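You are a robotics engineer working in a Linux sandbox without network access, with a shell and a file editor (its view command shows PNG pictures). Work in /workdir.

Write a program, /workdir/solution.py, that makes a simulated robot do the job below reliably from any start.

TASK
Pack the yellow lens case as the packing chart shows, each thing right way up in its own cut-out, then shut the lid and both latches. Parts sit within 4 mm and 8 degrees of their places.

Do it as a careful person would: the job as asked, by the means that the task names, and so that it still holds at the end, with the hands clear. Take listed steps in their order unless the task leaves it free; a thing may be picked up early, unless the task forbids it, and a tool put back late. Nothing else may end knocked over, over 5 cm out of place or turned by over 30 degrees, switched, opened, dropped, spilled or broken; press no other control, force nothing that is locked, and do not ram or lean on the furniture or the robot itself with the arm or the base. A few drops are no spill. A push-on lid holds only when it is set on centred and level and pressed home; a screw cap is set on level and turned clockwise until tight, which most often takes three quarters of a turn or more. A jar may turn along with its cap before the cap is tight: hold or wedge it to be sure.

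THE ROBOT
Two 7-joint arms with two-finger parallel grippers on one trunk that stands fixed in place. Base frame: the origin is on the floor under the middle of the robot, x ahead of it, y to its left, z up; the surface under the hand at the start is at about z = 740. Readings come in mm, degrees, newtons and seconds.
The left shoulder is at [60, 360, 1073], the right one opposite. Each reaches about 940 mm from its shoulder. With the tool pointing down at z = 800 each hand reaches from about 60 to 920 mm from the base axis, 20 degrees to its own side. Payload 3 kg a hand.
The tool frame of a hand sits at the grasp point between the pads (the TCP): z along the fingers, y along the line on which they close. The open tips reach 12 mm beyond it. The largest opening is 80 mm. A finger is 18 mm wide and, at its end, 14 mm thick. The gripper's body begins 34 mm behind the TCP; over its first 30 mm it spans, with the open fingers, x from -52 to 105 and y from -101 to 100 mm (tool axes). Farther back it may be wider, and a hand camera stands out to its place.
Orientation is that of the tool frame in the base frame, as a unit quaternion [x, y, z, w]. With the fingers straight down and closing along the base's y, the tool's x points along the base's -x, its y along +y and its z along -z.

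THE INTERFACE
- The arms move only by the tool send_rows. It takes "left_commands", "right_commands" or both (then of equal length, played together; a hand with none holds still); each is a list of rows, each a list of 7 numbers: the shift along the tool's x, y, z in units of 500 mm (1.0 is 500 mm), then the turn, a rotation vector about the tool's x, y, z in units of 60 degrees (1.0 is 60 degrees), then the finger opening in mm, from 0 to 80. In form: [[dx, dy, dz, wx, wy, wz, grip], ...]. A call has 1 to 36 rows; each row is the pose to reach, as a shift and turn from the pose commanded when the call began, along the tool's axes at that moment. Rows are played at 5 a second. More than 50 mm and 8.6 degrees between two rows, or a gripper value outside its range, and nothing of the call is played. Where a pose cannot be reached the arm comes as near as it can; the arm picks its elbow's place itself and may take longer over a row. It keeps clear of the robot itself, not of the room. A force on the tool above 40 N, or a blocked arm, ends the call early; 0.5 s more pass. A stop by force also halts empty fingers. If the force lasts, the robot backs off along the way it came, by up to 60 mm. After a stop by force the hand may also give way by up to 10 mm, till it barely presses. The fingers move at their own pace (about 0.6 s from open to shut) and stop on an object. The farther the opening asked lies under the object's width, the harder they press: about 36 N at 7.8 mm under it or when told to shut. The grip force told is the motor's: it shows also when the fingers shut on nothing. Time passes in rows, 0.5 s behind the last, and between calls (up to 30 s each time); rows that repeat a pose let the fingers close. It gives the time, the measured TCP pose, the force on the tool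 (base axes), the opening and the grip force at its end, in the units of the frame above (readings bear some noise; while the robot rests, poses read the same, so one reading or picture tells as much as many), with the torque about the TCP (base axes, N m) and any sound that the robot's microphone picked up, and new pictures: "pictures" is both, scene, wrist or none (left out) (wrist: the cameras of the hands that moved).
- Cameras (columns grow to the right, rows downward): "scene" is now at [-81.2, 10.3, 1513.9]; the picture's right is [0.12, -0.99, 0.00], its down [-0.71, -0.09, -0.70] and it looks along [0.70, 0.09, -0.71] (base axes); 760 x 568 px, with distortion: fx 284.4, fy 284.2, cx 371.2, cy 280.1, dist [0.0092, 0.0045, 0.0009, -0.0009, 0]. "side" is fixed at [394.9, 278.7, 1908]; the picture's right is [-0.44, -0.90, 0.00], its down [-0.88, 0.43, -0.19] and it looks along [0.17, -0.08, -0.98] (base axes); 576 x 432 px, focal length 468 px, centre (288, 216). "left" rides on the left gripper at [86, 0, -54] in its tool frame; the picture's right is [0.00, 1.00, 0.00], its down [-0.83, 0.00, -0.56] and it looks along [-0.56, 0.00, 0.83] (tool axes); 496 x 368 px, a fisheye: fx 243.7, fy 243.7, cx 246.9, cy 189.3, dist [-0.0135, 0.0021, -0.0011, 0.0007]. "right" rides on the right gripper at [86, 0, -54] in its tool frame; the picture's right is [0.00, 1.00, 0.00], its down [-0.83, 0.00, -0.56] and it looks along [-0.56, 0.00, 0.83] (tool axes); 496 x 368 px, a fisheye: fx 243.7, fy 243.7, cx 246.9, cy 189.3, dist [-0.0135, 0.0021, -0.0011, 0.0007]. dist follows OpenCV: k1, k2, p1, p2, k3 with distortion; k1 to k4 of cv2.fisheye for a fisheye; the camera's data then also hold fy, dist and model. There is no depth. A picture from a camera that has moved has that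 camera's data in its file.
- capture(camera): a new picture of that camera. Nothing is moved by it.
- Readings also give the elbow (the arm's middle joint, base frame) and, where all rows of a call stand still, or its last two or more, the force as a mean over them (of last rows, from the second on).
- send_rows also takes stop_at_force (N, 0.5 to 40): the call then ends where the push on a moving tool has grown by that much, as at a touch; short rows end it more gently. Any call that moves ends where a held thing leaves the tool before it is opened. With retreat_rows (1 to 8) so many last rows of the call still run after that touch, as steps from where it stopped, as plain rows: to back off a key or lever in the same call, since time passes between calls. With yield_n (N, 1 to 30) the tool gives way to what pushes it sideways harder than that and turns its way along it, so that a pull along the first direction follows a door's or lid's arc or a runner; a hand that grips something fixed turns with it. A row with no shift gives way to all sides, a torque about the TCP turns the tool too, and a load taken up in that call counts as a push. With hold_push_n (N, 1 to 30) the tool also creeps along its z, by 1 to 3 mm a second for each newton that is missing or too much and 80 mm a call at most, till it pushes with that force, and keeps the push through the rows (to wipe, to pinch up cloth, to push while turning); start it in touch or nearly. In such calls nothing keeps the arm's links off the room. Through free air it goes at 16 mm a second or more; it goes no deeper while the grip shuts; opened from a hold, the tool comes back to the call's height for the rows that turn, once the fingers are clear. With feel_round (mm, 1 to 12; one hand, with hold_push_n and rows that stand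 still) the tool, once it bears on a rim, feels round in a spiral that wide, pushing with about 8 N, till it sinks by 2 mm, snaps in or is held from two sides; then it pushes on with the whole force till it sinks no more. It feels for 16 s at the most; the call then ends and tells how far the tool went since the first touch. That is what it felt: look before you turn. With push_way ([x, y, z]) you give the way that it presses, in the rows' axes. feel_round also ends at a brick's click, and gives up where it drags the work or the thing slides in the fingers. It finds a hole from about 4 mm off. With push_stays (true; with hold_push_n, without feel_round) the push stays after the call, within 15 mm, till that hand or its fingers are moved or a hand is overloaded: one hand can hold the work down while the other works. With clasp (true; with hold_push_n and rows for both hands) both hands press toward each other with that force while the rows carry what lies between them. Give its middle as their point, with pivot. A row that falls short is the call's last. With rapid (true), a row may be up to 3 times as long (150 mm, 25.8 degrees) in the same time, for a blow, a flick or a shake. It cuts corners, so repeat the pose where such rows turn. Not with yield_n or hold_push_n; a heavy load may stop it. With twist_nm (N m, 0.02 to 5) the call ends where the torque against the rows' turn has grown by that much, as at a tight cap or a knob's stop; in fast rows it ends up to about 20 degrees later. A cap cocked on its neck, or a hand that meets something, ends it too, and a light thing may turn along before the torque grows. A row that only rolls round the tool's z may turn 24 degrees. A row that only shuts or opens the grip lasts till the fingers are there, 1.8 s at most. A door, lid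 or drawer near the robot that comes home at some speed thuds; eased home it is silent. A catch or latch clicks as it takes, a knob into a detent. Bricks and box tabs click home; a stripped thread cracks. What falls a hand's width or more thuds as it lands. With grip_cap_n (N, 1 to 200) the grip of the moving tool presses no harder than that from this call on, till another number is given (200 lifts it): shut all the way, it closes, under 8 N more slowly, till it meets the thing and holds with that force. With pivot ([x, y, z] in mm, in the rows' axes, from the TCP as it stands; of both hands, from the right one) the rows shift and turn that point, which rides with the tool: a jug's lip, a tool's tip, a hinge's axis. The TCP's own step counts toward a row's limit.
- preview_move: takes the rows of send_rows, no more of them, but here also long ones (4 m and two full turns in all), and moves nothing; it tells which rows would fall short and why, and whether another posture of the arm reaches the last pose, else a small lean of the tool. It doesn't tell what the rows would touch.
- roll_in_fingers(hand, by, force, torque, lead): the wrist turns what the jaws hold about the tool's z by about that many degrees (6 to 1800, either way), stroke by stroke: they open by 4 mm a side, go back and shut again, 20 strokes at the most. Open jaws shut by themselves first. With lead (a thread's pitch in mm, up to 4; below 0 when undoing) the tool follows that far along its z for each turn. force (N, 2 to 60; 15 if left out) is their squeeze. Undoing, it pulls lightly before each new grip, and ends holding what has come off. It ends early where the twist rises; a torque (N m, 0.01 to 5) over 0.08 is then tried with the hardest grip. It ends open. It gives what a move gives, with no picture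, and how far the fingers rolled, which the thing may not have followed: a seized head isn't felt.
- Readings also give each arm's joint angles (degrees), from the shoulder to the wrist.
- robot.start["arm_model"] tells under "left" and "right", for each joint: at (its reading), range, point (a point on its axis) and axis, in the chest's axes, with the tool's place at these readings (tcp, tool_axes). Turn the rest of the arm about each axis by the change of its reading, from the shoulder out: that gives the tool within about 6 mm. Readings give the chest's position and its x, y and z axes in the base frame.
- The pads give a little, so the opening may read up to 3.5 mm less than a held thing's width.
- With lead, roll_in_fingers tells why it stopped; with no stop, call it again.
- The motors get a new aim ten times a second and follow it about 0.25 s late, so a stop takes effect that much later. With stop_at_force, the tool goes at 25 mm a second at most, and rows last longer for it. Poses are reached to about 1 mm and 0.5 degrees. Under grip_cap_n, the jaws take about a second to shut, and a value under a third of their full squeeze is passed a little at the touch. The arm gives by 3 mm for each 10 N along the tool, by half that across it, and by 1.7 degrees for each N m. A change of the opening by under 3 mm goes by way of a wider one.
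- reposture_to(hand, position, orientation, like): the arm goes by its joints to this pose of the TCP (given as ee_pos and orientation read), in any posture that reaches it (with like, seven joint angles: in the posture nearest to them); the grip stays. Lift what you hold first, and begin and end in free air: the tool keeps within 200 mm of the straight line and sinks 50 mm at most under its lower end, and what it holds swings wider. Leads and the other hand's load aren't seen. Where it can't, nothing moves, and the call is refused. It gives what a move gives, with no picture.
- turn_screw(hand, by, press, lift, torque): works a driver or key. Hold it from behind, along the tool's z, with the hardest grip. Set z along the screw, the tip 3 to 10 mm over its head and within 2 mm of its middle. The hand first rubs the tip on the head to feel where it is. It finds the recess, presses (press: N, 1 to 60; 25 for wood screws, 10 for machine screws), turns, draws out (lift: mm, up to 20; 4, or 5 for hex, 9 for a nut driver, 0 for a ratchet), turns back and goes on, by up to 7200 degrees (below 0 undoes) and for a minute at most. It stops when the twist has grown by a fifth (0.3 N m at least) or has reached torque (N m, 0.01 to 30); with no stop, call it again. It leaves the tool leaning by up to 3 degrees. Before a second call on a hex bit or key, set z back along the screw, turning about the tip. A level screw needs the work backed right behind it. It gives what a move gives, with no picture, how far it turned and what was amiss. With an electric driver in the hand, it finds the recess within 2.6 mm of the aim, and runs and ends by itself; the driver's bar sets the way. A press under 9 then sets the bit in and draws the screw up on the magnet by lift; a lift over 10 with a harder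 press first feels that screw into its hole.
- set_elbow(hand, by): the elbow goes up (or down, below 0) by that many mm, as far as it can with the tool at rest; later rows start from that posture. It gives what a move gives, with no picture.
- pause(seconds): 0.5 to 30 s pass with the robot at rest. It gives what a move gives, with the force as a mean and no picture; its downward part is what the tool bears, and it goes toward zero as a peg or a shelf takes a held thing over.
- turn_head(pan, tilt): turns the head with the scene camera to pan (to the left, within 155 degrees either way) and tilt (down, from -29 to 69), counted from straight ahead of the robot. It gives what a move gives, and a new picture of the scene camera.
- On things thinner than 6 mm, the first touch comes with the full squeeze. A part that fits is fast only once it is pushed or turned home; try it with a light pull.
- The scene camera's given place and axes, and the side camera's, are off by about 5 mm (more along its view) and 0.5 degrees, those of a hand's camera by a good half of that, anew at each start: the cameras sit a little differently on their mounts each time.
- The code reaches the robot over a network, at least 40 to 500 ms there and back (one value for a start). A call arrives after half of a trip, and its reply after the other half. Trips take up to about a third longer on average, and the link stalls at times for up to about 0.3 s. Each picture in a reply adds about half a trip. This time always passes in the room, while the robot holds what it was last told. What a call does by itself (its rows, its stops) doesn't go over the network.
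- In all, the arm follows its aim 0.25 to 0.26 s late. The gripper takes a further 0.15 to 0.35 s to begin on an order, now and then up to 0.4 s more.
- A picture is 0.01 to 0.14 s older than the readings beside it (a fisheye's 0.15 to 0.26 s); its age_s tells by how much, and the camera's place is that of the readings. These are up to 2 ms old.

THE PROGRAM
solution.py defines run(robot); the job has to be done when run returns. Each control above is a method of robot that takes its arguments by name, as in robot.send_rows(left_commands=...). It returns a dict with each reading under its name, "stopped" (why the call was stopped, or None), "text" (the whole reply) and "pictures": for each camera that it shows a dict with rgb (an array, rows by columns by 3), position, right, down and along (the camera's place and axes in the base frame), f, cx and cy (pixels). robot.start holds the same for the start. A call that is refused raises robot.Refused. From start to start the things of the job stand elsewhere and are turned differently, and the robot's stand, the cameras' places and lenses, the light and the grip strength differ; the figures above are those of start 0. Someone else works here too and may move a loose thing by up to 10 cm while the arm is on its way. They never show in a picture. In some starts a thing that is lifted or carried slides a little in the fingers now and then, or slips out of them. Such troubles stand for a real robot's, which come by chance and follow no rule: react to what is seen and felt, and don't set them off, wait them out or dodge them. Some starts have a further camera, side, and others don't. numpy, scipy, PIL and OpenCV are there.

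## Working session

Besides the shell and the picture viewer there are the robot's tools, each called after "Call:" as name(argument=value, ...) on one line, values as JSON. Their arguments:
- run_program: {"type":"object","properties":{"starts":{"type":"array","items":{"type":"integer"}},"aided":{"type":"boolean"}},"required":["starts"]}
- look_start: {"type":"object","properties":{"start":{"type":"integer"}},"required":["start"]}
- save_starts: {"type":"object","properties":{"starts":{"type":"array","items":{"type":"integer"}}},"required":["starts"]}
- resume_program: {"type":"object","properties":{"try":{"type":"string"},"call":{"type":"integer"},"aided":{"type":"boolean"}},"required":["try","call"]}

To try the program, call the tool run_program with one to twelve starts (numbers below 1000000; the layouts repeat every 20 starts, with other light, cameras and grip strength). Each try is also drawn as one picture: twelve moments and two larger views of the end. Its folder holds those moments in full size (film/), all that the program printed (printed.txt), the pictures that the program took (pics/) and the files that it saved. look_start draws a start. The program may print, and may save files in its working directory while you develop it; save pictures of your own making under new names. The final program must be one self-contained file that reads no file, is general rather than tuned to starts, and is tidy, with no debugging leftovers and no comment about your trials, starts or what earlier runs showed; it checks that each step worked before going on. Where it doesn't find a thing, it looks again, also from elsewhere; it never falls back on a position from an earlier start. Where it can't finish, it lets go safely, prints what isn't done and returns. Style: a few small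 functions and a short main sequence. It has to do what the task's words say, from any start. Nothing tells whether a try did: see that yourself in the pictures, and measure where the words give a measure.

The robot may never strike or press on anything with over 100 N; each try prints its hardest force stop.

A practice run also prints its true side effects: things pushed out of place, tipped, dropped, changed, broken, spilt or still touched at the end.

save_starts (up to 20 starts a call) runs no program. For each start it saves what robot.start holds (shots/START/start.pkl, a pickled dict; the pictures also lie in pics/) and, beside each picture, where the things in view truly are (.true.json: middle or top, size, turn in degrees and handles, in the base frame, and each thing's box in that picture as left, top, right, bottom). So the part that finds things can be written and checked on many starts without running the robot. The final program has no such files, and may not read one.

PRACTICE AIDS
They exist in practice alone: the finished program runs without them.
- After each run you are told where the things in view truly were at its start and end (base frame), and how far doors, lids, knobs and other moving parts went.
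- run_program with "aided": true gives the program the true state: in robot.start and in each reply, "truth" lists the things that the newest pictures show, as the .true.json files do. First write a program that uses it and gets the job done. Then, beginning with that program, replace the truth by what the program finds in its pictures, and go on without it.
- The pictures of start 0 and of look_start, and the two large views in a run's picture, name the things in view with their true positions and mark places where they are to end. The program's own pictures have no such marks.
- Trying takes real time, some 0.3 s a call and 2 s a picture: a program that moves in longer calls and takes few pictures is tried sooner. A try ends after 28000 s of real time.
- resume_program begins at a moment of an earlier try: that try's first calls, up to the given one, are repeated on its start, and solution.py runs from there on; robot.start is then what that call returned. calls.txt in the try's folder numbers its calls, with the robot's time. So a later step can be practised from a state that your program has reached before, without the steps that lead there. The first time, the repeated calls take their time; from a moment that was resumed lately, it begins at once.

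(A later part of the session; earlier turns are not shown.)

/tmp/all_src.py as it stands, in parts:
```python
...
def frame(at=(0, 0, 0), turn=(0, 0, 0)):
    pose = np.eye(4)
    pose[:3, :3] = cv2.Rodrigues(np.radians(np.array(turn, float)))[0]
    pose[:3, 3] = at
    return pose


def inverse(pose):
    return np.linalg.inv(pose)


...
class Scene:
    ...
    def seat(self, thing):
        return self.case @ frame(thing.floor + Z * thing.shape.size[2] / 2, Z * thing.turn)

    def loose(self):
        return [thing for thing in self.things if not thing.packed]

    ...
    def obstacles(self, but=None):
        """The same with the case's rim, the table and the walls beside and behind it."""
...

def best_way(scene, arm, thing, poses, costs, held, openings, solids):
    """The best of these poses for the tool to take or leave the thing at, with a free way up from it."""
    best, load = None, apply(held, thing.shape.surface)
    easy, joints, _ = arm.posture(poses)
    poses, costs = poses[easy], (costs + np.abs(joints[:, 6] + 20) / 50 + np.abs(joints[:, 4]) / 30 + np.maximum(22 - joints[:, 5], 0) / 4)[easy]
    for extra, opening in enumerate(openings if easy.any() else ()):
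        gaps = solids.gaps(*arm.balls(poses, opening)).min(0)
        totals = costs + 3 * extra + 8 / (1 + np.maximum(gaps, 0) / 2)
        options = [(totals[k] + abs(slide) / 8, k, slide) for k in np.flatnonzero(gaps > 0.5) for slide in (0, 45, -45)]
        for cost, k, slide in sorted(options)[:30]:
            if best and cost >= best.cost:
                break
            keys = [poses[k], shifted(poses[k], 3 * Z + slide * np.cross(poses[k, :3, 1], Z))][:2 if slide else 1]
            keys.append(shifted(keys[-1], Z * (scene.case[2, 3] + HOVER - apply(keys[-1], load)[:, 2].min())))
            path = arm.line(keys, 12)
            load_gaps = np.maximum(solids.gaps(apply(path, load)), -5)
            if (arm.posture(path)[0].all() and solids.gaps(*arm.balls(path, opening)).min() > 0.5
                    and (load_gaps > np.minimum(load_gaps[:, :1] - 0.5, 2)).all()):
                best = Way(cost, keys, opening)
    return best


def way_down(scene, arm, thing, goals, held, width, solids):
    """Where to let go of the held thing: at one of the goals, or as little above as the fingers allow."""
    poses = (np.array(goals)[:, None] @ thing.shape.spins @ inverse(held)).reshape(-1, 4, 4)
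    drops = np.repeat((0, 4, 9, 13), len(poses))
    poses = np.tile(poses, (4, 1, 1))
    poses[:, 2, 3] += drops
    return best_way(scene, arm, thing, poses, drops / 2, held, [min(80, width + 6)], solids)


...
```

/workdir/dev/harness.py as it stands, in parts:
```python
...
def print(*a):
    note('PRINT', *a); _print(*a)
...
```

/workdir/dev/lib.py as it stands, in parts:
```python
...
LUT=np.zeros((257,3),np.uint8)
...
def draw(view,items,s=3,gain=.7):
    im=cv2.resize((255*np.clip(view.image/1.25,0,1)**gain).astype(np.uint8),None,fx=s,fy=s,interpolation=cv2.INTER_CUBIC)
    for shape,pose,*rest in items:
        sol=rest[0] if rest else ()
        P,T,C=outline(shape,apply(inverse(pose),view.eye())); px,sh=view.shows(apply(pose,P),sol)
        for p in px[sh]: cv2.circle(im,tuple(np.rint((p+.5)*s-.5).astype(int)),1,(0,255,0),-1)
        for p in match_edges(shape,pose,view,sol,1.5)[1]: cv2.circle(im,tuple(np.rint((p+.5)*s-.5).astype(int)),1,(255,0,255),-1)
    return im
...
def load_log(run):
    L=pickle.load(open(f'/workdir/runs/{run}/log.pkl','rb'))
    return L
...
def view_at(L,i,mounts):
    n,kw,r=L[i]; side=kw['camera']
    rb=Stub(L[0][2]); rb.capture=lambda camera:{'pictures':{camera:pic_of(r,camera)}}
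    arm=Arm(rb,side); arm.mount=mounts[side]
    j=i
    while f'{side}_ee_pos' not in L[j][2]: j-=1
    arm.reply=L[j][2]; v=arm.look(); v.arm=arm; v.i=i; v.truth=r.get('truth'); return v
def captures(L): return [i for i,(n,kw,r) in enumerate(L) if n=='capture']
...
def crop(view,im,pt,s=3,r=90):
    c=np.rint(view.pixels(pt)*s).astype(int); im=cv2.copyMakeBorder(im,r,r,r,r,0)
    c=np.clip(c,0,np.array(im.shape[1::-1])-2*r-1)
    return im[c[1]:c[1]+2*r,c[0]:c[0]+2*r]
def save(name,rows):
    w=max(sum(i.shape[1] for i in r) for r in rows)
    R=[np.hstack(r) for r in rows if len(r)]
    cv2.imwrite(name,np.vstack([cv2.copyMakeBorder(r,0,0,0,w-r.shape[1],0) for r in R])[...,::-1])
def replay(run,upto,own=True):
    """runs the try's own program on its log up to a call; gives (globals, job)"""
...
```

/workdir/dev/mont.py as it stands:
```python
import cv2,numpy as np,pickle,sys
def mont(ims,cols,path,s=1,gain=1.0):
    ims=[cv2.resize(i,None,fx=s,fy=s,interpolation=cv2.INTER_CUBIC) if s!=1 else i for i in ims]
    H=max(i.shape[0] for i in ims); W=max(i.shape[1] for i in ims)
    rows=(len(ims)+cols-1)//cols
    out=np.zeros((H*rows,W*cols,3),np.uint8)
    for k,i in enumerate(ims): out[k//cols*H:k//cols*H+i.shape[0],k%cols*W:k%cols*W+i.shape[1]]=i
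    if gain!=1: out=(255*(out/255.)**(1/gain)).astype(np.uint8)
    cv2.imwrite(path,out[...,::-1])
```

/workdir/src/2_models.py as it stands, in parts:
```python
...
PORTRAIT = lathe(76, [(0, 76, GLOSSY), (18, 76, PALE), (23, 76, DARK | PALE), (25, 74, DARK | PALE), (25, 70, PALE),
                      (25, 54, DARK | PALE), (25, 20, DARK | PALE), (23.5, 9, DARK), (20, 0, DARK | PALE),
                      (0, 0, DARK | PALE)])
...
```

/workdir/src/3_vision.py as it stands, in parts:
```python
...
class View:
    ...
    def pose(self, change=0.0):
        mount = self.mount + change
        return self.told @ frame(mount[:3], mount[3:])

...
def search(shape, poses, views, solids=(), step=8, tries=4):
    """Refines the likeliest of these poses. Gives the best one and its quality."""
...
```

Call:
run_program(starts=[40,41,42,43,44,45,47,49], aided=true)

```text
start 40: the program ran to its end; ended at 865 s after 445 calls; force stops 0; side effects: none; picture: runs/015_start40/film.png
truly, at the start (base frame, mm): wide lens middle [764.0, -128.0, 770.0], turned 77.0 degrees; portrait lens middle [822.0, 296.0, 778.0], turned -19.0 degrees; fisheye lens middle [716.0, 316.0, 765.0], turned 21.0 degrees; air blower middle [718.0, -215.0, 783.0], turned 171.0 degrees; flash unit middle [530.0, -131.0, 777.0], turned -6.0 degrees; orange battery middle [618.0, -97.0, 767.0], turned 17.0 degrees; orange battery middle [539.0, 421.0, 767.0], turned -142.0 degrees; filter wallet middle [838.0, 462.0, 769.0], turned -143.0 degrees; card holder middle [728.0, -325.0, 763.0], turned -157.0 degrees; lens brush middle [726.0, 520.0, 751.0], turned -56.0 degrees; left lens case latch middle [531.0, 183.0, 776.0], turned to 70.0 degrees (shut 0.0, open 70.0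); right lens case latch middle [531.0, 13.0, 776.0], turned to 70.0 degrees (shut 0.0, open 70.0); yellow lens case middle [657.0, 98.0, 772.0], turned -90.0 degrees; lens case lid middle [813.0, 98.0, 898.0], turned to 100.0 degrees (shut 0.0, open 100.0)
truly, at the end (base frame, mm): wide lens middle [709.0, 192.0, 800.0], turned 58.0 degrees; portrait lens middle [822.0, 296.0, 778.0], turned -19.0 degrees; fisheye lens middle [708.0, 50.0, 801.0], turned 28.0 degrees; air blower middle [709.0, -7.0, 793.0], turned 175.0 degrees; flash unit middle [623.0, 190.0, 795.0], turned 90.0 degrees; orange battery middle [644.0, 90.0, 799.0], turned -90.0 degrees; orange battery middle [643.0, 133.0, 799.0], turned -90.0 degrees; filter wallet middle [650.0, 17.0, 797.0], turned 90.0 degrees; card holder middle [601.0, 11.0, 801.0], turned -90.0 degrees; lens brush middle [594.0, 105.0, 801.0], turned -90.0 degrees
truly, parts that move: left lens case latch turns from 0 (shut) to 70 (open) degrees: 70 at the start, 70 to 70 on the way, 70 at the end; right lens case latch turns from 0 (shut) to 70 (open) degrees: 70 at the start, 70 to 70 on the way, 70 at the end; lens case lid turns from 0 (shut) to 100 (open) degrees: 100 at the start, 100 to 100 on the way, 100 at the end
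Trying again: the portrait lens is not where it was.
Trying again: the portrait lens is not where it was.
Trying again: the portrait lens is not where it was.
Trying again: the portrait lens is not where it was.
Trying again: the portrait lens is not where it was.
Trying again: the portrait lens is not where it was.
Trying again: the portrait lens is not where it was.
Trying again: the portrait lens is not where it was.
Not done: the portrait lens is not where it was.

start 41: the program ran to its end; ended at 543 s after 309 calls; force stops 0; side effects: none; picture: runs/015_start41/film.png
truly, at the start (base frame, mm): wide lens middle [592.0, -267.0, 770.0], turned -110.0 degrees; portrait lens middle [718.0, 237.0, 778.0], turned 50.0 degrees; fisheye lens middle [501.0, 174.0, 765.0], turned 68.0 degrees; air blower middle [552.0, -370.0, 783.0], turned -106.0 degrees; flash unit middle [724.0, -276.0, 777.0], turned 63.0 degrees; orange battery middle [426.0, -220.0, 767.0], turned -12.0 degrees; orange battery middle [577.0, 197.0, 767.0], turned -2.0 degrees; filter wallet middle [433.0, 238.0, 769.0], turned -173.0 degrees; card holder middle [470.0, -347.0, 763.0], turned 76.0 degrees; lens brush middle [398.0, 88.0, 751.0], turned -38.0 degrees; lens case lid middle [713.0, -52.0, 898.0], turned to 100.0 degrees (shut 0.0, open 100.0); yellow lens case middle [557.0, -52.0, 772.0], turned -90.0 degrees; left lens case latch middle [431.0, 33.0, 776.0], turned to 70.0 degrees (shut 0.0, open 70.0); packing chart middle [917.0, 259.0, 873.0], turned -86.0 degrees; right lens case latch middle [431.0, -137.0, 776.0], turned to 70.0 degrees (shut 0.0, open 70.0)
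truly, at the end (base frame, mm): wide lens middle [607.0, 43.0, 800.0], turned -133.0 degrees; portrait lens middle [606.0, -34.0, 794.0], turned 80.0 degrees; fisheye lens middle [606.0, -100.0, 801.0], turned 99.0 degrees; air blower middle [606.0, -157.0, 793.0], turned -94.0 degrees; flash unit middle [521.0, 40.0, 795.0], turned 90.0 degrees; orange battery middle [540.0, -59.0, 799.0], turned -90.0 degrees; orange battery middle [540.0, -18.0, 799.0], turned 90.0 degrees; filter wallet middle [547.0, -131.0, 797.0], turned 90.0 degrees; card holder middle [498.0, -137.0, 801.0], turned 90.0 degrees; lens brush middle [491.0, -45.0, 801.0], turned 91.0 degrees; left lens case latch middle [455.0, 34.0, 800.0], turned to 0.0 degrees (shut 0.0, open 70.0); right lens case latch middle [454.0, -136.0, 800.0], turned to 0.0 degrees (shut 0.0, open 70.0)
truly, parts that move: lens case lid turns from 0 (shut) to 100 (open) degrees: 100 at the start, -0 to 100 on the way, -0 at the end; left lens case latch turns from 0 (shut) to 70 (open) degrees: 70 at the start, 0 to 70 on the way, 0 at the end; right lens case latch turns from 0 (shut) to 70 (open) degrees: 70 at the start, -0 to 70 on the way, 0 at the end

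start 42: the program ran to its end; ended at 568 s after 326 calls; force stops 0; side effects: none; picture: runs/015_start42/film.png
truly, at the start (base frame, mm): wide lens middle [748.0, -164.0, 770.0], turned 132.0 degrees; portrait lens middle [558.0, 338.0, 778.0], turned -106.0 degrees; fisheye lens middle [446.0, 218.0, 765.0], turned -3.0 degrees; air blower middle [430.0, -546.0, 783.0], turned 173.0 degrees; flash unit middle [358.0, -191.0, 777.0], turned -12.0 degrees; orange battery middle [519.0, -503.0, 767.0], turned -137.0 degrees; orange battery middle [354.0, 130.0, 767.0], turned -102.0 degrees; filter wallet middle [489.0, 417.0, 769.0], turned 5.0 degrees; card holder middle [453.0, -264.0, 763.0], turned -20.0 degrees; lens brush middle [455.0, 333.0, 751.0], turned 173.0 degrees; lens case lid middle [663.0, -52.0, 898.0], turned to 100.0 degrees (shut 0.0, open 100.0); right lens case latch middle [381.0, -137.0, 776.0], turned to 70.0 degrees (shut 0.0, open 70.0); left lens case latch middle [381.0, 33.0, 776.0], turned to 70.0 degrees (shut 0.0, open 70.0); yellow lens case middle [507.0, -52.0, 772.0], turned -90.0 degrees; packing chart middle [814.0, 220.0, 873.0], turned -93.0 degrees
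truly, at the end (base frame, mm): wide lens middle [556.0, 42.0, 800.0], turned -44.0 degrees; portrait lens middle [556.0, -34.0, 794.0], turned -75.0 degrees; air blower middle [556.0, -158.0, 793.0], turned -146.0 degrees; flash unit middle [472.0, 40.0, 795.0], turned 90.0 degrees; orange battery middle [491.0, -60.0, 799.0], turned -90.0 degrees; orange battery middle [491.0, -18.0, 799.0], turned -90.0 degrees; filter wallet middle [496.0, -131.0, 797.0], turned -90.0 degrees; card holder middle [448.0, -138.0, 801.0], turned 89.0 degrees; lens brush middle [441.0, -46.0, 801.0], turned 90.0 degrees; left lens case latch middle [404.0, 34.0, 800.0], turned to 0.0 degrees (shut 0.0, open 70.0); right lens case latch middle [404.0, -136.0, 800.0], turned to 0.0 degrees (shut 0.0, open 70.0)
truly, parts that move: lens case lid turns from 0 (shut) to 100 (open) degrees: 100 at the start, -0 to 100 on the way, -0 at the end; right lens case latch turns from 0 (shut) to 70 (open) degrees: 70 at the start, 0 to 70 on the way, 0 at the end; left lens case latch turns from 0 (shut) to 70 (open) degrees: 70 at the start, 0 to 70 on the way, 0 at the end

start 43: the program ran to its end; ended at 814 s after 430 calls; force stops 0; side effects: none; picture: runs/015_start43/film.png
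truly, at the start (base frame, mm): wide lens middle [682.0, -27.0, 770.0], turned -138.0 degrees; portrait lens middle [606.0, 591.0, 778.0], turned 76.0 degrees; fisheye lens middle [522.0, 310.0, 765.0], turned -9.0 degrees; air blower middle [725.0, -146.0, 783.0], turned -49.0 degrees; flash unit middle [571.0, -155.0, 777.0], turned 149.0 degrees; orange battery middle [619.0, -305.0, 767.0], turned -52.0 degrees; orange battery middle [456.0, 298.0, 767.0], turned 54.0 degrees; filter wallet middle [663.0, 360.0, 769.0], turned 134.0 degrees; card holder middle [398.0, -198.0, 763.0], turned 102.0 degrees; lens brush middle [353.0, 439.0, 751.0], turned -114.0 degrees; lens case lid middle [663.0, 98.0, 898.0], turned to 100.0 degrees (shut 0.0, open 100.0); yellow lens case middle [507.0, 98.0, 772.0], turned -90.0 degrees; left lens case latch middle [381.0, 183.0, 776.0], turned to 70.0 degrees (shut 0.0, open 70.0); right lens case latch middle [381.0, 13.0, 776.0], turned to 70.0 degrees (shut 0.0, open 70.0); packing chart middle [833.0, 419.0, 873.0], turned -89.0 degrees
truly, at the end (base frame, mm): portrait lens middle [557.0, 115.0, 794.0], turned 28.0 degrees; fisheye lens middle [559.0, 49.0, 801.0], turned 0.0 degrees; air blower middle [558.0, -8.0, 793.0], turned -52.0 degrees; flash unit middle [471.0, 188.0, 795.0], turned 90.0 degrees; orange battery middle [492.0, 88.0, 799.0], turned -90.0 degrees; orange battery middle [491.0, 130.0, 799.0], turned 90.0 degrees; filter wallet middle [498.0, 17.0, 797.0], turned 91.0 degrees; card holder middle [450.0, 10.0, 801.0], turned 90.0 degrees; lens brush middle [442.0, 102.0, 801.0], turned 91.0 degrees; right lens case latch middle [406.0, 12.0, 800.0], turned to 0.0 degrees (shut 0.0, open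 70.0); left lens case latch middle [405.0, 182.0, 800.0], turned to 0.0 degrees (shut 0.0, open 70.0)
truly, parts that move: lens case lid turns from 0 (shut) to 100 (open) degrees: 100 at the start, -0 to 100 on the way, -0 at the end; left lens case latch turns from 0 (shut) to 70 (open) degrees: 70 at the start, 0 to 70 on the way, 0 at the end; right lens case latch turns from 0 (shut) to 70 (open) degrees: 70 at the start, 0 to 70 on the way, 0 at the end
Trying again: the right arm stopped: stopped (right hand): the held thing left the tool; the commanded pose is now the measured one.
Trying again: the right arm stopped: stopped in row 7 (right hand): the held thing left the tool; the commanded pose is now the measured one.

start 44: the program ran to its end; ended at 528 s after 323 calls; force stops 0; side effects: none; picture: runs/015_start44/film.png
truly, at the start (base frame, mm): wide lens middle [562.0, -255.0, 770.0], turned -73.0 degrees; portrait lens middle [646.0, 423.0, 778.0], turned -75.0 degrees; fisheye lens middle [429.0, 208.0, 765.0], turned 38.0 degrees; air blower middle [792.0, -311.0, 783.0], turned -37.0 degrees; flash unit middle [414.0, -525.0, 777.0], turned 62.0 degrees; orange battery middle [335.0, -287.0, 767.0], turned -180.0 degrees; orange battery middle [604.0, 195.0, 767.0], turned 6.0 degrees; filter wallet middle [654.0, 307.0, 769.0], turned 173.0 degrees; card holder middle [424.0, -287.0, 763.0], turned -16.0 degrees; lens brush middle [515.0, 262.0, 751.0], turned -61.0 degrees; lens case lid middle [663.0, -52.0, 898.0], turned to 100.0 degrees (shut 0.0, open 100.0); left lens case latch middle [381.0, 33.0, 776.0], turned to 70.0 degrees (shut 0.0, open 70.0); yellow lens case middle [507.0, -52.0, 772.0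], turned -90.0 degrees; right lens case latch middle [381.0, -137.0, 776.0], turned to 70.0 degrees (shut 0.0, open 70.0); packing chart middle [832.0, 229.0, 873.0], turned -90.0 degrees
truly, at the end (base frame, mm): wide lens middle [557.0, 42.0, 800.0], turned -96.0 degrees; portrait lens middle [558.0, -34.0, 794.0], turned -63.0 degrees; fisheye lens middle [557.0, -101.0, 801.0], turned 68.0 degrees; air blower middle [556.0, -157.0, 793.0], turned -96.0 degrees; flash unit middle [471.0, 39.0, 795.0], turned 90.0 degrees; orange battery middle [492.0, -61.0, 799.0], turned -90.0 degrees; orange battery middle [491.0, -19.0, 799.0], turned 90.0 degrees; filter wallet middle [498.0, -133.0, 797.0], turned 90.0 degrees; card holder middle [450.0, -138.0, 801.0], turned 90.0 degrees; left lens case latch middle [405.0, 34.0, 800.0], turned to 0.0 degrees (shut 0.0, open 70.0); right lens case latch middle [405.0, -136.0, 800.0], turned to 0.0 degrees (shut 0.0, open 70.0)
truly, parts that move: lens case lid turns from 0 (shut) to 100 (open) degrees: 100 at the start, -0 to 100 on the way, -0 at the end; left lens case latch turns from 0 (shut) to 70 (open) degrees: 70 at the start, 0 to 70 on the way, 0 at the end; right lens case latch turns from 0 (shut) to 70 (open) degrees: 70 at the start, 0 to 70 on the way, 0 at the end

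start 45: the program ran to its end; ended at 814 s after 426 calls; force stops 0; side effects: none; picture: runs/015_start45/film.png
truly, at the start (base frame, mm): wide lens middle [788.0, -37.0, 770.0], turned 156.0 degrees; portrait lens middle [688.0, 506.0, 778.0], turned -141.0 degrees; fisheye lens middle [520.0, 372.0, 765.0], turned -40.0 degrees; air blower middle [700.0, -303.0, 783.0], turned 36.0 degrees; flash unit middle [487.0, -191.0, 777.0], turned 30.0 degrees; orange battery middle [406.0, -284.0, 767.0], turned -33.0 degrees; orange battery middle [730.0, 242.0, 767.0], turned 116.0 degrees; filter wallet middle [496.0, 523.0, 769.0], turned 134.0 degrees; card holder middle [639.0, -181.0, 763.0], turned -176.0 degrees; lens brush middle [418.0, 355.0, 751.0], turned 75.0 degrees; left lens case latch middle [431.0, 183.0, 776.0], turned to 70.0 degrees (shut 0.0, open 70.0); lens case lid middle [713.0, 98.0, 898.0], turned to 100.0 degrees (shut 0.0, open 100.0); yellow lens case middle [557.0, 98.0, 772.0], turned -90.0 degrees; right lens case latch middle [431.0, 13.0, 776.0], turned to 70.0 degrees (shut 0.0, open 70.0)
truly, at the end (base frame, mm): wide lens middle [606.0, 192.0, 800.0], turned 40.0 degrees; portrait lens middle [607.0, 115.0, 794.0], turned 151.0 degrees; fisheye lens middle [607.0, 49.0, 801.0], turned -34.0 degrees; air blower middle [607.0, -7.0, 793.0], turned 39.0 degrees; flash unit middle [520.0, 189.0, 795.0], turned 90.0 degrees; orange battery middle [542.0, 89.0, 799.0], turned -90.0 degrees; orange battery middle [541.0, 131.0, 799.0], turned 90.0 degrees; filter wallet middle [548.0, 17.0, 797.0], turned 90.0 degrees; card holder middle [500.0, 11.0, 801.0], turned -90.0 degrees; left lens case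 latch middle [455.0, 183.0, 800.0], turned to 0.0 degrees (shut 0.0, open 70.0); right lens case latch middle [455.0, 13.0, 800.0], turned to 0.1 degrees (shut 0.0, open 70.0)
truly, parts that move: left lens case latch turns from 0 (shut) to 70 (open) degrees: 70 at the start, -0 to 70 on the way, 0 at the end; lens case lid turns from 0 (shut) to 100 (open) degrees: 100 at the start, -0 to 100 on the way, -0 at the end; right lens case latch turns from 0 (shut) to 70 (open) degrees: 70 at the start, 0.1 to 70 on the way, 0.1 at the end
Trying again: the portrait lens is not where it was.
Trying again: it found no way there; nothing moved.
Trying again: the left arm stopped: stopped (left hand): the held thing left the tool; the commanded pose is now the measured one.

start 47: the program ran to its end; ended at 1211 s after 551 calls; force stops 0; side effects: none; picture: runs/015_start47/film.png
truly, at the start (base frame, mm): wide lens middle [826.0, -238.0, 770.0], turned 12.0 degrees; portrait lens middle [724.0, 450.0, 778.0], turned -154.0 degrees; fisheye lens middle [707.0, 318.0, 765.0], turned -105.0 degrees; air blower middle [600.0, -274.0, 783.0], turned 143.0 degrees; flash unit middle [519.0, -205.0, 777.0], turned 17.0 degrees; orange battery middle [669.0, -301.0, 767.0], turned 65.0 degrees; orange battery middle [533.0, 223.0, 767.0], turned 165.0 degrees; filter wallet middle [556.0, 337.0, 769.0], turned -177.0 degrees; card holder middle [521.0, -467.0, 763.0], turned 45.0 degrees; lens brush middle [527.0, 420.0, 751.0], turned -91.0 degrees; left lens case latch middle [531.0, 83.0, 776.0], turned to 70.0 degrees (shut 0.0, open 70.0); lens case lid middle [813.0, -2.0, 898.0], turned to 100.0 degrees (shut 0.0, open 100.0); yellow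 lens case middle [657.0, -2.0, 772.0], turned -90.0 degrees; right lens case latch middle [531.0, -87.0, 776.0], turned to 70.0 degrees (shut 0.0, open 70.0)
truly, at the end (base frame, mm): wide lens middle [709.0, 92.0, 800.0], turned -174.0 degrees; portrait lens middle [708.0, 17.0, 794.0], turned -142.0 degrees; fisheye lens middle [709.0, -50.0, 801.0], turned -80.0 degrees; air blower middle [708.0, -107.0, 793.0], turned 155.0 degrees; flash unit middle [561.0, -327.0, 757.0], turned -78.0 degrees; orange battery middle [643.0, -9.0, 799.0], turned 90.0 degrees; orange battery middle [644.0, 33.0, 799.0], turned -89.0 degrees; filter wallet middle [649.0, -81.0, 797.0], turned 90.0 degrees; card holder middle [601.0, -88.0, 801.0], turned 90.0 degrees; lens brush middle [593.0, 5.0, 801.0], turned -90.0 degrees
truly, parts that move: left lens case latch turns from 0 (shut) to 70 (open) degrees: 70 at the start, 70 to 70 on the way, 70 at the end; lens case lid turns from 0 (shut) to 100 (open) degrees: 100 at the start, 24.5 to 100 on the way, 100 at the end; right lens case latch turns from 0 (shut) to 70 (open) degrees: 70 at the start, 70 to 70 on the way, 70 at the end
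Trying again: the wide lens is not where it was.
Trying again: the right arm stopped: stopped (right hand): the held thing left the tool; the commanded pose is now the measured one.
Trying again: the right arm stopped: stopped (right hand): the held thing left the tool; the commanded pose is now the measured one.
Trying again: things have moved near the flash unit.
Trying again: the flash unit has slipped out.
Trying again: the right arm stopped: stopped in row 7 (right hand): the held thing left the tool; the commanded pose is now the measured one.
Trying again: things have moved near the flash unit.
Trying again: things have moved near the flash unit.
Not done: the flash unit is not where it was.

start 49: the program ran to its end; ended at 995 s after 537 calls; force stops 0; side effects: none; picture: runs/015_start49/film.png
truly, at the start (base frame, mm): wide lens middle [700.0, -287.0, 770.0], turned 175.0 degrees; portrait lens middle [727.0, 426.0, 778.0], turned 109.0 degrees; fisheye lens middle [755.0, 252.0, 765.0], turned -126.0 degrees; air blower middle [794.0, -394.0, 783.0], turned 80.0 degrees; flash unit middle [609.0, -346.0, 777.0], turned -168.0 degrees; orange battery middle [599.0, -261.0, 767.0], turned 80.0 degrees; orange battery middle [587.0, 338.0, 767.0], turned 147.0 degrees; filter wallet middle [648.0, 471.0, 769.0], turned 95.0 degrees; card holder middle [538.0, -239.0, 763.0], turned 73.0 degrees; lens brush middle [599.0, 287.0, 751.0], turned 6.0 degrees; left lens case latch middle [531.0, 133.0, 776.0], turned to 70.0 degrees (shut 0.0, open 70.0); lens case lid middle [813.0, 48.0, 898.0], turned to 100.0 degrees (shut 0.0, open 100.0); right lens case latch middle [531.0, -37.0, 776.0], turned to 70.0 degrees (shut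 0.0, open 70.0); yellow lens case middle [657.0, 48.0, 772.0], turned -90.0 degrees
truly, at the end (base frame, mm): wide lens middle [709.0, 142.0, 800.0], turned -178.0 degrees; portrait lens middle [708.0, 66.0, 794.0], turned 117.0 degrees; fisheye lens middle [710.0, -1.0, 801.0], turned -108.0 degrees; air blower middle [709.0, -57.0, 793.0], turned 93.0 degrees; flash unit middle [622.0, 141.0, 795.0], turned -90.0 degrees; orange battery middle [644.0, 41.0, 799.0], turned -89.0 degrees; orange battery middle [642.0, 82.0, 799.0], turned 90.0 degrees; filter wallet middle [648.0, -31.0, 797.0], turned 90.0 degrees; card holder middle [601.0, -38.0, 801.0], turned 90.0 degrees; lens brush middle [602.0, 263.0, 748.0], turned -1.0 degrees
truly, parts that move: left lens case latch turns from 0 (shut) to 70 (open) degrees: 70 at the start, 70 to 70 on the way, 70 at the end; lens case lid turns from 0 (shut) to 100 (open) degrees: 100 at the start, 100 to 100 on the way, 100 at the end; right lens case latch turns from 0 (shut) to 70 (open) degrees: 70 at the start, 70 to 70 on the way, 70 at the end
Trying again: the right arm stopped: stopped in row 7 (right hand): the held thing left the tool; the commanded pose is now the measured one.
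Trying again: the right arm stopped: stopped in row 7 (right hand): the held thing left the tool; the commanded pose is now the measured one.
Trying again: no way to take: lens brush.
Trying again: no way to take: lens brush.
Trying again: no way to take: lens brush.
Trying again: the left arm stopped: stopped in row 7 (left hand): the held thing left the tool; the commanded pose is now the measured one.
Trying again: no way to take: lens brush.
Trying again: no way to take: lens brush.
Not done: no way to take: lens brush.
```

```bash
cd /workdir; for s in 43 45 47 49; do echo == $s; grep -E "plan|STOP|heard|PRINT|width|stands|top" runs/015_start$s/notes.txt | sed -E 's/ +/ /g; s/; the commanded.*//; s/ [0-9]+s / /' | grep -v "PRINT.*left the" | awk '/STOP|heard|PRINT|stands|top/{if(p)print p; if(w)print w; p="";w=""; print; next} /plan/{p=$0} /width/{w=$0}' | cut -c1-125; done
```

```text
== 43
#222 plan flash unit c4 right w34 pick[y-30 t0 o56 n2 c2] place[y90 t0 o40 n2 c1] False
#231 width 34.00 34.00
#234 heard: thud
#234 STOP stopped (right hand): the held thing left the tool
#291 plan wide lens c9 right w56 pick[y-44 t19 o78 n2 c4] place[y14 t19 o62 n2 c1] True
#300 width 55.90 56.00
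#312 stands 0.76
#317 plan wide lens c4 right w56 pick[y29 t0 o78 n2 c0] place[y15 t0 o62 n2 c3] False
#329 width 55.40 56.00
#330 STOP stopped in row 7 (right hand): the held thing left the tool
#362 plan wide lens c5 right w56 pick[y32 t0 o78 n2 c0] place[y15 t0 o62 n2 c3] False
#369 width 55.60 56.00
#399 heard: thud
#412 heard: click
#422 heard: click
== 45
#89 plan portrait lens c6 left w50 pick[y-10 t0 o72 n2 c0] place[y0 t0 o56 n2 c5] False
#77 width 44.40 45.00
#98 PRINT Trying again: the portrait lens is not where it was.
#120 plan wide lens c29 right w56 pick[y-93 t44 o66 n2 c14] place[y150 t44 o62 n2 c5] False
#134 width 55.80 56.00
#144 PRINT Trying again: it found no way there; nothing moved.
#205 plan filter wallet c5 left w18 pick[y-44 t0 o40 n2 c2] place[y-89 t0 o24 n2 c2] False
#216 width 17.70 18.00
#218 heard: thud
#218 STOP stopped (left hand): the held thing left the tool
#247 top [0.48, 0.43, 0.36, 0.44]
#318 plan battery c11 left w20 pick[y25 t19 o42 n2 c6] place[y0 t19 o26 n2 c1] True
#327 width 19.80 20.00
#338 stands 0.84
#345 plan battery c5 left w20 pick[y0 t0 o42 n2 c1] place[y0 t0 o26 n2 c4] False
#358 width 19.80 20.00
#387 heard: thud
#405 heard: click
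#419 heard: click
== 47
#114 plan wide lens c5 right w56 pick[y68 t0 o78 n2 c2] place[y14 t0 o62 n2 c3] False
#101 width 49.30 50.00
#125 PRINT Trying again: the wide lens is not where it was.
#213 plan battery c5 right w20 pick[y-22 t0 o42 n2 c1] place[y0 t0 o26 n2 c3] False
#225 width 19.60 20.00
#226 heard: thud
#227 STOP stopped (right hand): the held thing left the tool
#255 top [0.2, 0.29, 0.41, 0.29]
#272 plan flash unit c3 right w34 pick[y16 t0 o56 n2 c1] place[y89 t0 o40 n2 c2] False
#280 width 33.90 34.00
#282 STOP stopped (right hand): the held thing left the tool
#314 plan flash unit c36 left w34 pick[y-179 t-2 o44 n2 c10] place[y89 t90 o40 n2 c16] False
#316 PRINT Trying again: things have moved near the flash unit.
#389 plan wide lens c13 right w56 pick[y-156 t19 o78 n2 c5] place[y29 t19 o62 n2 c1] True
#399 width 55.00 56.00
#410 stands 0.71
#445 plan flash unit c20 right w34 pick[y45 t0 o56 n2 c3] place[y-45 t89 o40 n2 c6] True
#454 width 33.70 34.00
#461 STOP stopped in row 21 (right hand): the held thing left the tool
#464 PRINT Trying again: the flash unit has slipped out.
#495 plan flash unit c4 right w34 pick[y-41 t0 o56 n2 c2] place[y89 t0 o40 n2 c2] False
#502 width 34.10 34.00
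#503 STOP stopped in row 7 (right hand): the held thing left the tool
#533 plan flash unit c23 right w56 pick[y-168 t-29 o78 n2 c6] place[y0 t59 o62 n2 c1] True
#536 PRINT Trying again: things have moved near the flash unit.
#537 plan flash unit c12 right w34 pick[y16 t0 o56 n2 c0] place[y89 t0 o40 n2 c2] False
#541 PRINT Trying again: things have moved near the flash unit.
#542 plan flash unit c5 right w34 pick[y10 t10 o56 n2 c1] place[y89 t10 o40 n2 c2] False
#549 PRINT Not done: the flash unit is not where it was.
== 49
#121 plan wide lens c7 right w56 pick[y4 t-10 o78 n2 c2] place[y14 t-10 o62 n2 c3] False
#134 width 55.00 56.00
#135 STOP stopped in row 7 (right hand): the held thing left the tool
#248 plan battery c6 right w20 pick[y-11 t0 o42 n2 c3] place[y0 t0 o26 n2 c3] False
#259 width 19.80 20.00
#260 STOP stopped in row 7 (right hand): the held thing left the tool
#290 top [0.13, 0.18, 0.3, 0.15]
#311 plan battery c22 right w38 pick[y83 t-30 o60 n2 c9] place[y0 t59 o44 n2 c2] True
#321 width 37.80 38.00
#334 stands 0.82
#334 plan battery c7 right w20 pick[y90 t0 o42 n2 c2] place[y0 t0 o26 n2 c3] False
#344 width 20.10 20.00
#357 PRINT Trying again: no way to take: lens brush.
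#387 PRINT Trying again: no way to take: lens brush.
#414 PRINT Trying again: no way to take: lens brush.
#441 plan lens brush c39 left w16 pick[y6 t9 o38 n2 c9] place[y-90 t10 o22 n2 c9] False
#449 width 15.50 16.00
#450 STOP stopped in row 7 (left hand): the held thing left the tool
#480 PRINT Trying again: no way to take: lens brush.
#507 PRINT Trying again: no way to take: lens brush.
#534 PRINT Not done: no way to take: lens brush.
```

```bash
cd /workdir; cat dev/calls.py dev/track.py
```

```text
import pickle,sys,numpy as np
from scipy.spatial.transform import Rotation as R
np.set_printoptions(precision=1,suppress=True,linewidth=200)
L=pickle.load(open(sys.argv[1]+'/log.pkl','rb')); a=int(sys.argv[2]); b=int(sys.argv[3])
for i,(n,kw,r) in enumerate(L):
    if a<=i<=b:
        h='left' if 'left_commands' in kw else 'right'
        if n=='send_rows':
            m=R.from_quat(r[h+'_orientation']).as_matrix()
            print(i,'%.0fs'%r['clock'],h,len(kw[h+'_commands']),'rows',{k:v for k,v in kw.items() if 'comm' not in k} or '',r[h+'_ee_pos'],'yaw %.0f tilt %.0f'%(np.degrees(np.arctan2(-m[0,1],m[1,1])),np.degrees(np.arctan2(m[2,0],-m[2,2]))),'F',r[h+'_ft_force'],'w',r[h+'_grip_width'],*(['q',np.array(r[h+'_joint angles']),'E',r[h+'_elbow']] if len(sys.argv)>4 else []),(r['stopped'] or '')[:70])
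        else: print(i,n,kw)
"""track.py RUN [name]: where things truly moved while not near a hand, and troubles"""
import pickle,sys,numpy as np
L=pickle.load(open('/workdir/runs/'+sys.argv[1]+'/log.pkl','rb')); name=sys.argv[2]; a,b=int(sys.argv[3]),int(sys.argv[4])
last=None
for i,(n,kw,r) in enumerate(L):
    if a<=i<=b:
        T=[(t['centre'],t.get('yaw',t.get('now')),t.get('tilt')) for t in r.get('truth') or [] if name in t['name']]
        h=kw.get('hand') or ('left' if 'left_commands' in kw else 'right')
        print(i,n[:7],r.get('clock'),h,r.get(h+'_ee_pos'),r.get(h+'_grip_width'),T if T!=last else '=',(r.get('stopped') or '')[:80]); last=T
```

```bash
cd /workdir; cat > dev/lifts.py <<'EOF'
"""lifts.py RUNPREFIX: each lift: thing, grip force, time from lift to loss"""
import sys,glob,re,pickle,numpy as np
for d in sorted(glob.glob('/workdir/runs/'+sys.argv[1]+'*')):
    L=pickle.load(open(d+'/log.pkl','rb')); N=open(d+'/notes.txt').read().split('\n'); out=[]; name=''
    for k,l in enumerate(N):
        m=re.match(r'#(\d+) \d+s plan (\w+)',l)
        if m: name=m.group(2)[:5]
        m=re.match(r'#(\d+) \d+s width',l)
        if m:
            i=int(m.group(1)); h='left' if 'left_commands' in L[i][1] else 'right'; t=L[i][2]['clock']; s='%s'%name
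            for j in range(i+1,len(L)):
                n,kw,r=L[j]
                if n=='send_rows' and kw.get(h+'_commands',[[0]])[-1][-1]>0: break
                if 'left the tool' in (r.get('stopped') or ''):
                    s+='!(%.1fs z%d F%.0f)'%(r['clock']-t,r[h+'_ee_pos'][2]-740,L[i][2][h+'_grip_force']); break
            for l2 in N[k+1:]:
                if ' width ' in l2: break
                m=re.search(r'held [a-z ]+ [\d.]+ \[(.*?)\]',l2)
                if m and abs(float(m.group(1).split()[2]))>3: s+='~%s'%m.group(1).split()[2]
            out.append(s)
    print(d[-7:],' '.join(out))
EOF
python3 dev/lifts.py 015; python3 dev/lifts.py 012; python3 dev/track.py 015_start49 wide 133 139 | cut -c1-170;  python3 dev/track.py 015_start49 brush 0 300 | grep -v " = " | grep -v "\[\]" | awk '{k=$0; sub(/.*\[\(/,"",k); if(k!=p) print; p=k}' | cut -c1-170
```

```text
start40 air fishe wide lens card filte batte batte flash
start41 air fishe portr wide lens card filte batte batte flash
start42 air fishe portr wide card filte lens batte batte flash
start43 air fishe portr lens card filte batte batte flash!(5.8s z178 F28) flash wide wide!(2.9s z165 F28) wide
start44 air fishe portr wide lens card filte batte batte flash
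start45 air fishe portr wide lens card filte!(4.4s z163 F29) filte batte flash batte batte
start47 air fishe portr lens card filte batte batte!(3.2s z160 F28) batte flash!(4.4s z178 F28) wide wide flash!(14.2s z100 F28) flash!(2.4s z178 F28)
start49 air fishe portr wide!(2.9s z165 F25) wide card~-3.9 filte batte batte!(2.0s z157 F25) flash batte batte lens!(2.4s z133 F25)
start19 air fishe portr wide filte flash
start21 air fishe portr wide lens card filte batte batte flash
start23 air air fishe portr lens card filte batte batte flash flash wide
start28 air fishe portr wide lens filte batte batte flash flash card
start30 air~8.5 fishe portr!(6.7s z182 F24)
start32 air fishe portr wide lens card filte batte batte flash
133 capture None right None None [([700.0, -287.0, 770.0], 175.0, 0)] 
134 send_ro 232.2 right [702.1, -287.8, 793.1] 55.0 [([700.0, -288.0, 770.0], 175.0, 0)] 
135 send_ro 235.1 right [700.2, -287.5, 905.3] 0.2 [([699.0, -263.0, 770.0], 176.0, 0)] stopped in row 7 (right hand): the held thing left the tool; the commanded pose 
136 send_ro 236.7 right [700.2, -287.5, 905.3] 11.7 = 
137 send_ro 237.4 right [701.2, -286.7, 905.2] 11.7 = 
138 capture None right None None = 
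139 repostu 240.9 right [701.7, -287.0, 939.7] 11.7 = 
0 start 0.0 right [456.1, -247.5, 1021.2] 80.3 [([599.0, 287.0, 751.0], 6.0, 0)] 
```

```bash
cd /workdir; n(){ sed -E 's/ +/ /g; s/\[ /[/g; s/ \]/]/g; s/; the commanded.*//; s/ [0-9]+s / /' runs/015_start$1/notes.txt | awk -v a=$2 -v b=$3 '{k=substr($1,2)+0; if(k>=a&&k<=b) print}' | cut -c1-150; }; n 40 0 120 | grep -E "portrait|PRINT" | head -14; echo; n 47 282 320 | grep -v seated; python3 dev/track.py 015_start47 flash 282 549 | grep -v " = " | grep -v "\[\]" | awk '{k=$0; sub(/.*\[\(/,"",k); if(k!=p) print $1, k; p=k}' | cut -c1-100 | tr '\n' ';'; echo;  n 47 320 549 | grep -E "find flash|near flash|follow flash|held flash"
```

```text
#43 find portrait lens 0.70 [158.4 197.6 38.] [-0. 0. 1.] [0.7]
#76 follow portrait lens 0.88 0.25 0.75 [-0.3 0.3 0.]
#95 plan portrait lens c9 left w50 pick[y-68 t-10 o72 n2 c3] place[y-29 t-9 o56 n2 c3] False
#100 follow portrait lens 0.87 0.38 0.79 [0.7 -0.8 0.]
#102 near portrait lens 0.70 [0.2 -0.3 0.] False
#104 near portrait lens 0.21 [-1.6 0.3 0.] False
#105 PRINT Trying again: the portrait lens is not where it was.
#106 find portrait lens 0.34 [91.1 179.2 38.] [-0. -0. 1.] [0.34]
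#106 find portrait lens 0.34 [91.1 179.2 38.] [-0. -0. 1.] [0.34]

#282 STOP stopped (right hand): the held thing left the tool
#283 PRINT Trying again: the right arm stopped: stopped (right hand): the held thing left the tool
#300 case 0.82 [0.1 -0.1 0.] [-0. 0. -0.1]
#300 find flash unit 0.64 [-38.4 68.8 73.9] [1. -0.1 0.1] [0.42, 0.64, 0.59, 0.5]
#314 find flash unit 0.69 [-27.4 84.7 79.1] [1. 0. -0.] [0.34, 0.69, 0.68, 0.6]
#314 plan flash unit c36 left w34 pick[y-179 t-2 o44 n2 c10] place[y89 t90 o40 n2 c16] False
#316 follow flash unit 0.19 0.26 0.09 [-12.1 -6.3 -0.]
#316 PRINT Trying again: things have moved near the flash unit.
#317 find flash unit 0.28 [61.2 158. 37.] [0. 0. 1.] [0.28]
#317 find flash unit 0.28 [61.2 158. 37.] [0. 0. 1.] [0.28]
282 [479.0, -206.0, 768.0], -55.0, 90)] stopped (right hand): the held thing left the tool; the comm;454 [479.0, -206.0, 768.0], 112.0, 90)] ;455 [479.0, -205.0, 879.0], 155.0, 90)] ;456 [505.0, -235.0, 876.0], 23.0, 68)] ;457 [521.0, -256.0, 876.0], 4.0, 49)] ;458 [534.0, -270.0, 878.0], -14.0, 31)] ;459 [547.0, -277.0, 883.0], -30.0, 15)] ;460 [563.0, -282.0, 890.0], -45.0, 0)] ;461 [582.0, -310.0, 777.0], -42.0, 0)] stopped in row 21 (right hand): the held thing left the tool;;502 [583.0, -309.0, 777.0], -41.0, 0)] ;503 [561.0, -327.0, 757.0], -78.0, 90)] stopped in row 7 (right hand): the held thing left the tool;;
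#333 find flash unit 0.28 [-177.3 -178.9 37.] [-0. -0. 1.] [0.28]
#333 find flash unit 0.28 [-177.3 -178.9 37.] [-0. -0. 1.] [0.28]
#352 find flash unit 0.41 [-178.2 -196.8 37.] [-0. -0. 1.] [0.41]
#352 find flash unit 0.41 [-178.2 -196.8 37.] [-0. -0. 1.] [0.41]
#369 find flash unit 0.29 [338.4 593.1 37.] [-0. 0. 1.] [0.29]
#369 find flash unit 0.29 [338.4 593.1 37.] [-0. 0. 1.] [0.29]
#369 find flash unit 0.76 [-183.9 -202.8 28.] [-0.7 -0.7 0.] [0.43, 0.76, 0.42, 0.42]
#378 find flash unit 0.79 [-183.8 -203.9 28.] [-0.7 -0.7 -0.] [0.28, 0.79, 0.44, 0.5]
#449 follow flash unit 0.92 0.20 0.82 [0.6 0.5 -0.]
#451 near flash unit 0.78 [-0. -0.1 0.] False
#453 near flash unit 0.82 [-0.1 0.3 0.] False
#486 find flash unit 0.74 [-80.7 -307.2 37.] [-0. -0. 1.] [0.74, 0.0, 0.55, 0.45]
#495 find flash unit 0.78 [-80.8 -307.1 37.] [-0. -0. 1.] [0.78, 0.19, 0.29, 0.19]
#497 follow flash unit 0.83 0.18 0.83 [0.2 -0.5 -0.]
#499 near flash unit 0.79 [0.9 0.1 0.] False
#501 near flash unit 0.64 [-0.5 0.2 -0.] False
#523 find flash unit 0.76 [-102.1 -324.3 17.] [-1. -0.2 -0.] [0.39, 0.43, 0.65, 0.76]
#533 find flash unit 0.86 [-102.2 -324.4 17.] [1. 0.2 0.] [0.39, 0.44, 0.34, 0.86]
#536 follow flash unit 0.10 0.22 0.09 [-0.5 -0.4 -0.]
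#537 find flash unit 0.48 [-92.9 -336.4 37.] [-0. 0. 1.] [0.48]
#541 follow flash unit 0.45 0.18 0.02 [-13.7 8.4 -0.]
#542 find flash unit 0.62 [-62.2 -328. 37.] [-0. 0. 1.] [0.62]
#544 follow flash unit 0.66 0.17 0.51 [6.8 0.5 0.]
#546 near flash unit 0.45 [-0.3 0. -0.] False
#548 near flash unit 0.18 [-0.1 -0.5 0.] False
```

```bash
cd /workdir; cat >> dev/lib.py <<'EOF'
def mounts_of(run):
    import re
    l=[l for l in open(f'/workdir/runs/{run}/notes.txt') if 'array' in l and ' case ' in l][-1]
    a=[np.array([float(x) for x in m.split(',')]) for m in re.findall(r'array\(\[(.*?)\]\)',l)]
    return dict(zip(('left','right'),a))
def raw(view,s=2,gain=.7): return draw(view,[],s,gain)
def labels(view,s=2): return cv2.resize(LUT[view.labels],None,fx=s,fy=s,interpolation=cv2.INTER_NEAREST)
EOF
cat > /tmp/t23.py <<'EOF'
import sys; sys.path.insert(0,'/workdir/dev')
from lib import *
rows=[]
L=load_log('015_start40'); m=mounts_of('015_start40'); r=[]
for i in (102,104):
    v=view_at(L,i,m); p=frame((822,296,778)); r+=[crop(v,draw(v,[(PORTRAIT,p)],2),p[:3,3],2,150),crop(v,labels(v),p[:3,3],2,150)]
rows.append(r)
L=load_log('015_start47'); m=mounts_of('015_start47'); r=[]
for i in [i for i in captures(L) if 523<i<=536][-2:]:
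    v=view_at(L,i,m); p=np.array((561,-327,757.)); r+=[crop(v,raw(v,3),p,3,150),crop(v,labels(v,3),p,3,150)]
rows.append(r); r=[]
for i in [i for i in captures(L) if 300<i<=314][:2]:
    v=view_at(L,i,m); p=np.array((662-27,-2+85,819.)); r+=[crop(v,raw(v,3),p,3,150),crop(v,labels(v,3),p,3,150)]
rows.append(r)
save('/tmp/a.png',rows)
EOF
python3 /tmp/t23.py
```

```text
(no output)
```

View /tmp/a.png

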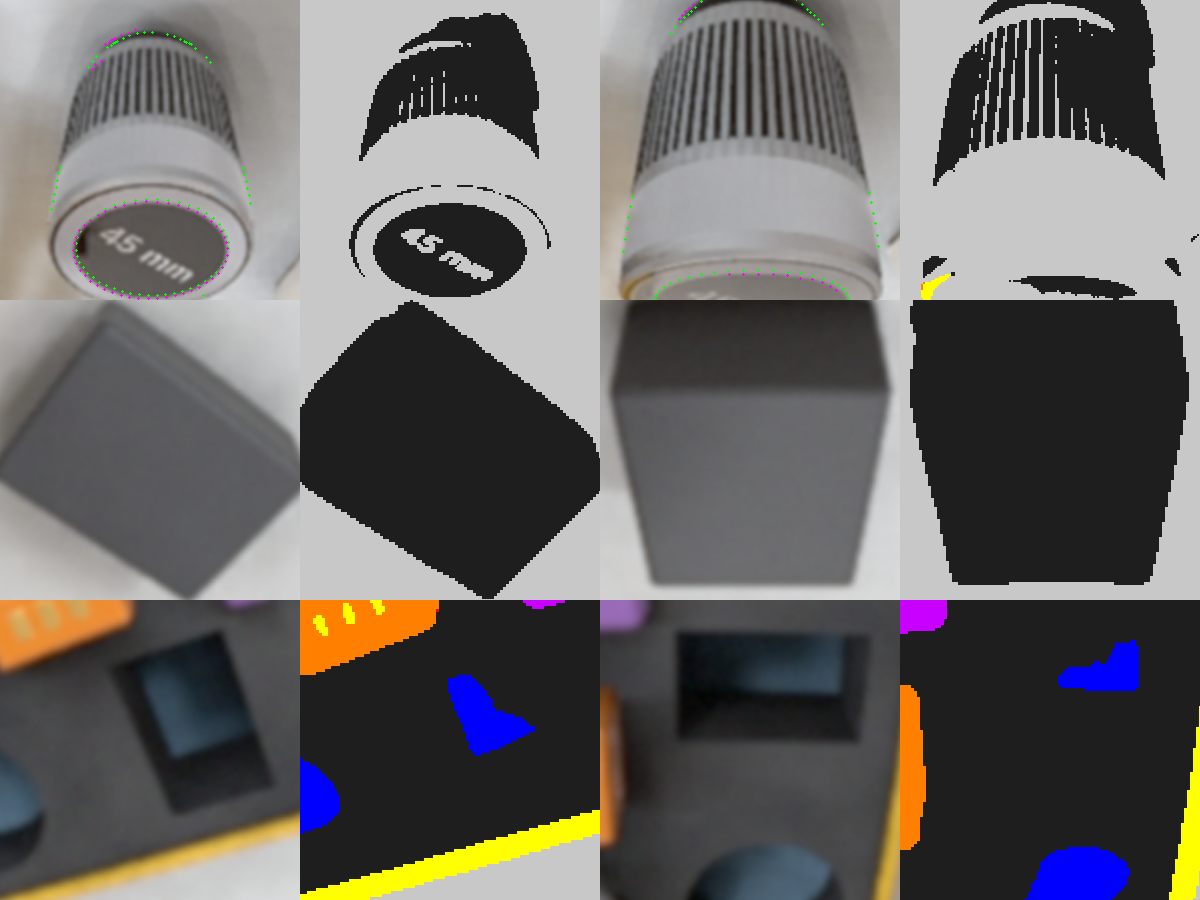

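```bash
cd /workdir; cat > /tmp/t24.py <<'EOF'
import sys; sys.path.insert(0,'/workdir/dev')
from lib import *
rows=[]
L=load_log('015_start49'); m=mounts_of('015_start49')
for a,b,p in ((414,441,(599,287,751.)),(507,534,(602,263,748.))):
    r=[]; p=np.array(p)
    for i in [i for i in captures(L) if a<i<=b][-4:]:
        v=view_at(L,i,m); r+=[crop(v,raw(v,2),p,2,140)]
    rows.append(r)
save('/tmp/a.png',rows)
G,job=replay('015_start49',356); sc=job.scene; th=sc.loose()[0]; print(th.name,th.pose-sc.case,th.setbacks)
sol=sc.obstacles(th)
for c,w,g in G['grasps'](th)[:12]:
    for arm in job.arms[:1]:
        poses=th.pose@th.shape.spins@g
        pk=G['best_way'](sc,arm,th,poses,np.zeros(2),inverse(g),[w+22,w+10],sol); pl=G['way_down'](sc,arm,th,[sc.seat(th)],inverse(g),w,sol)
        print('%.0f'%c,g[:3,3],g[:3,2],pk and '%.0f'%pk.cost,pl and '%.0f'%pl.cost)
EOF
python3 /tmp/t24.py
```

```text
Trying again: the right arm stopped: stopped in row 7 (right hand): the held thing left the tool; the commanded pose is now the measured one.
Trying again: the right arm stopped: stopped in row 7 (right hand): the held thing left the tool; the commanded pose is now the measured one.
lens brush [[ -0.01  -0.09   0.   -63.78]
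 [  0.09  -0.01   0.   237.44]
 [ -0.    -0.     0.    11.  ]
 [  0.     0.     0.     0.  ]] 0
0 [ 0.  0. 10.] [ 0.  0. -1.] None 8
1 [0. 0. 8.] [ 0.  0. -1.] None 9
2 [ 0.  0. 10.] [-0.17  0.   -0.98] None 9
2 [ 0.  0. 10.] [ 0.17  0.   -0.98] None 10
3 [0. 0. 8.] [-0.17  0.   -0.98] None 10
3 [0. 0. 8.] [ 0.17  0.   -0.98] None 11
4 [ 0.  0. 10.] [-0.34  0.   -0.94] None 10
4 [ 0.  0. 10.] [ 0.34  0.   -0.94] None 13
5 [0. 0. 8.] [-0.34  0.   -0.94] None 10
5 [0. 0. 8.] [ 0.34  0.   -0.94] None None
6 [ 0.  0. 10.] [-0.5   0.   -0.87] None 10
6 [ 0.  0. 10.] [ 0.5   0.   -0.87] None None
```

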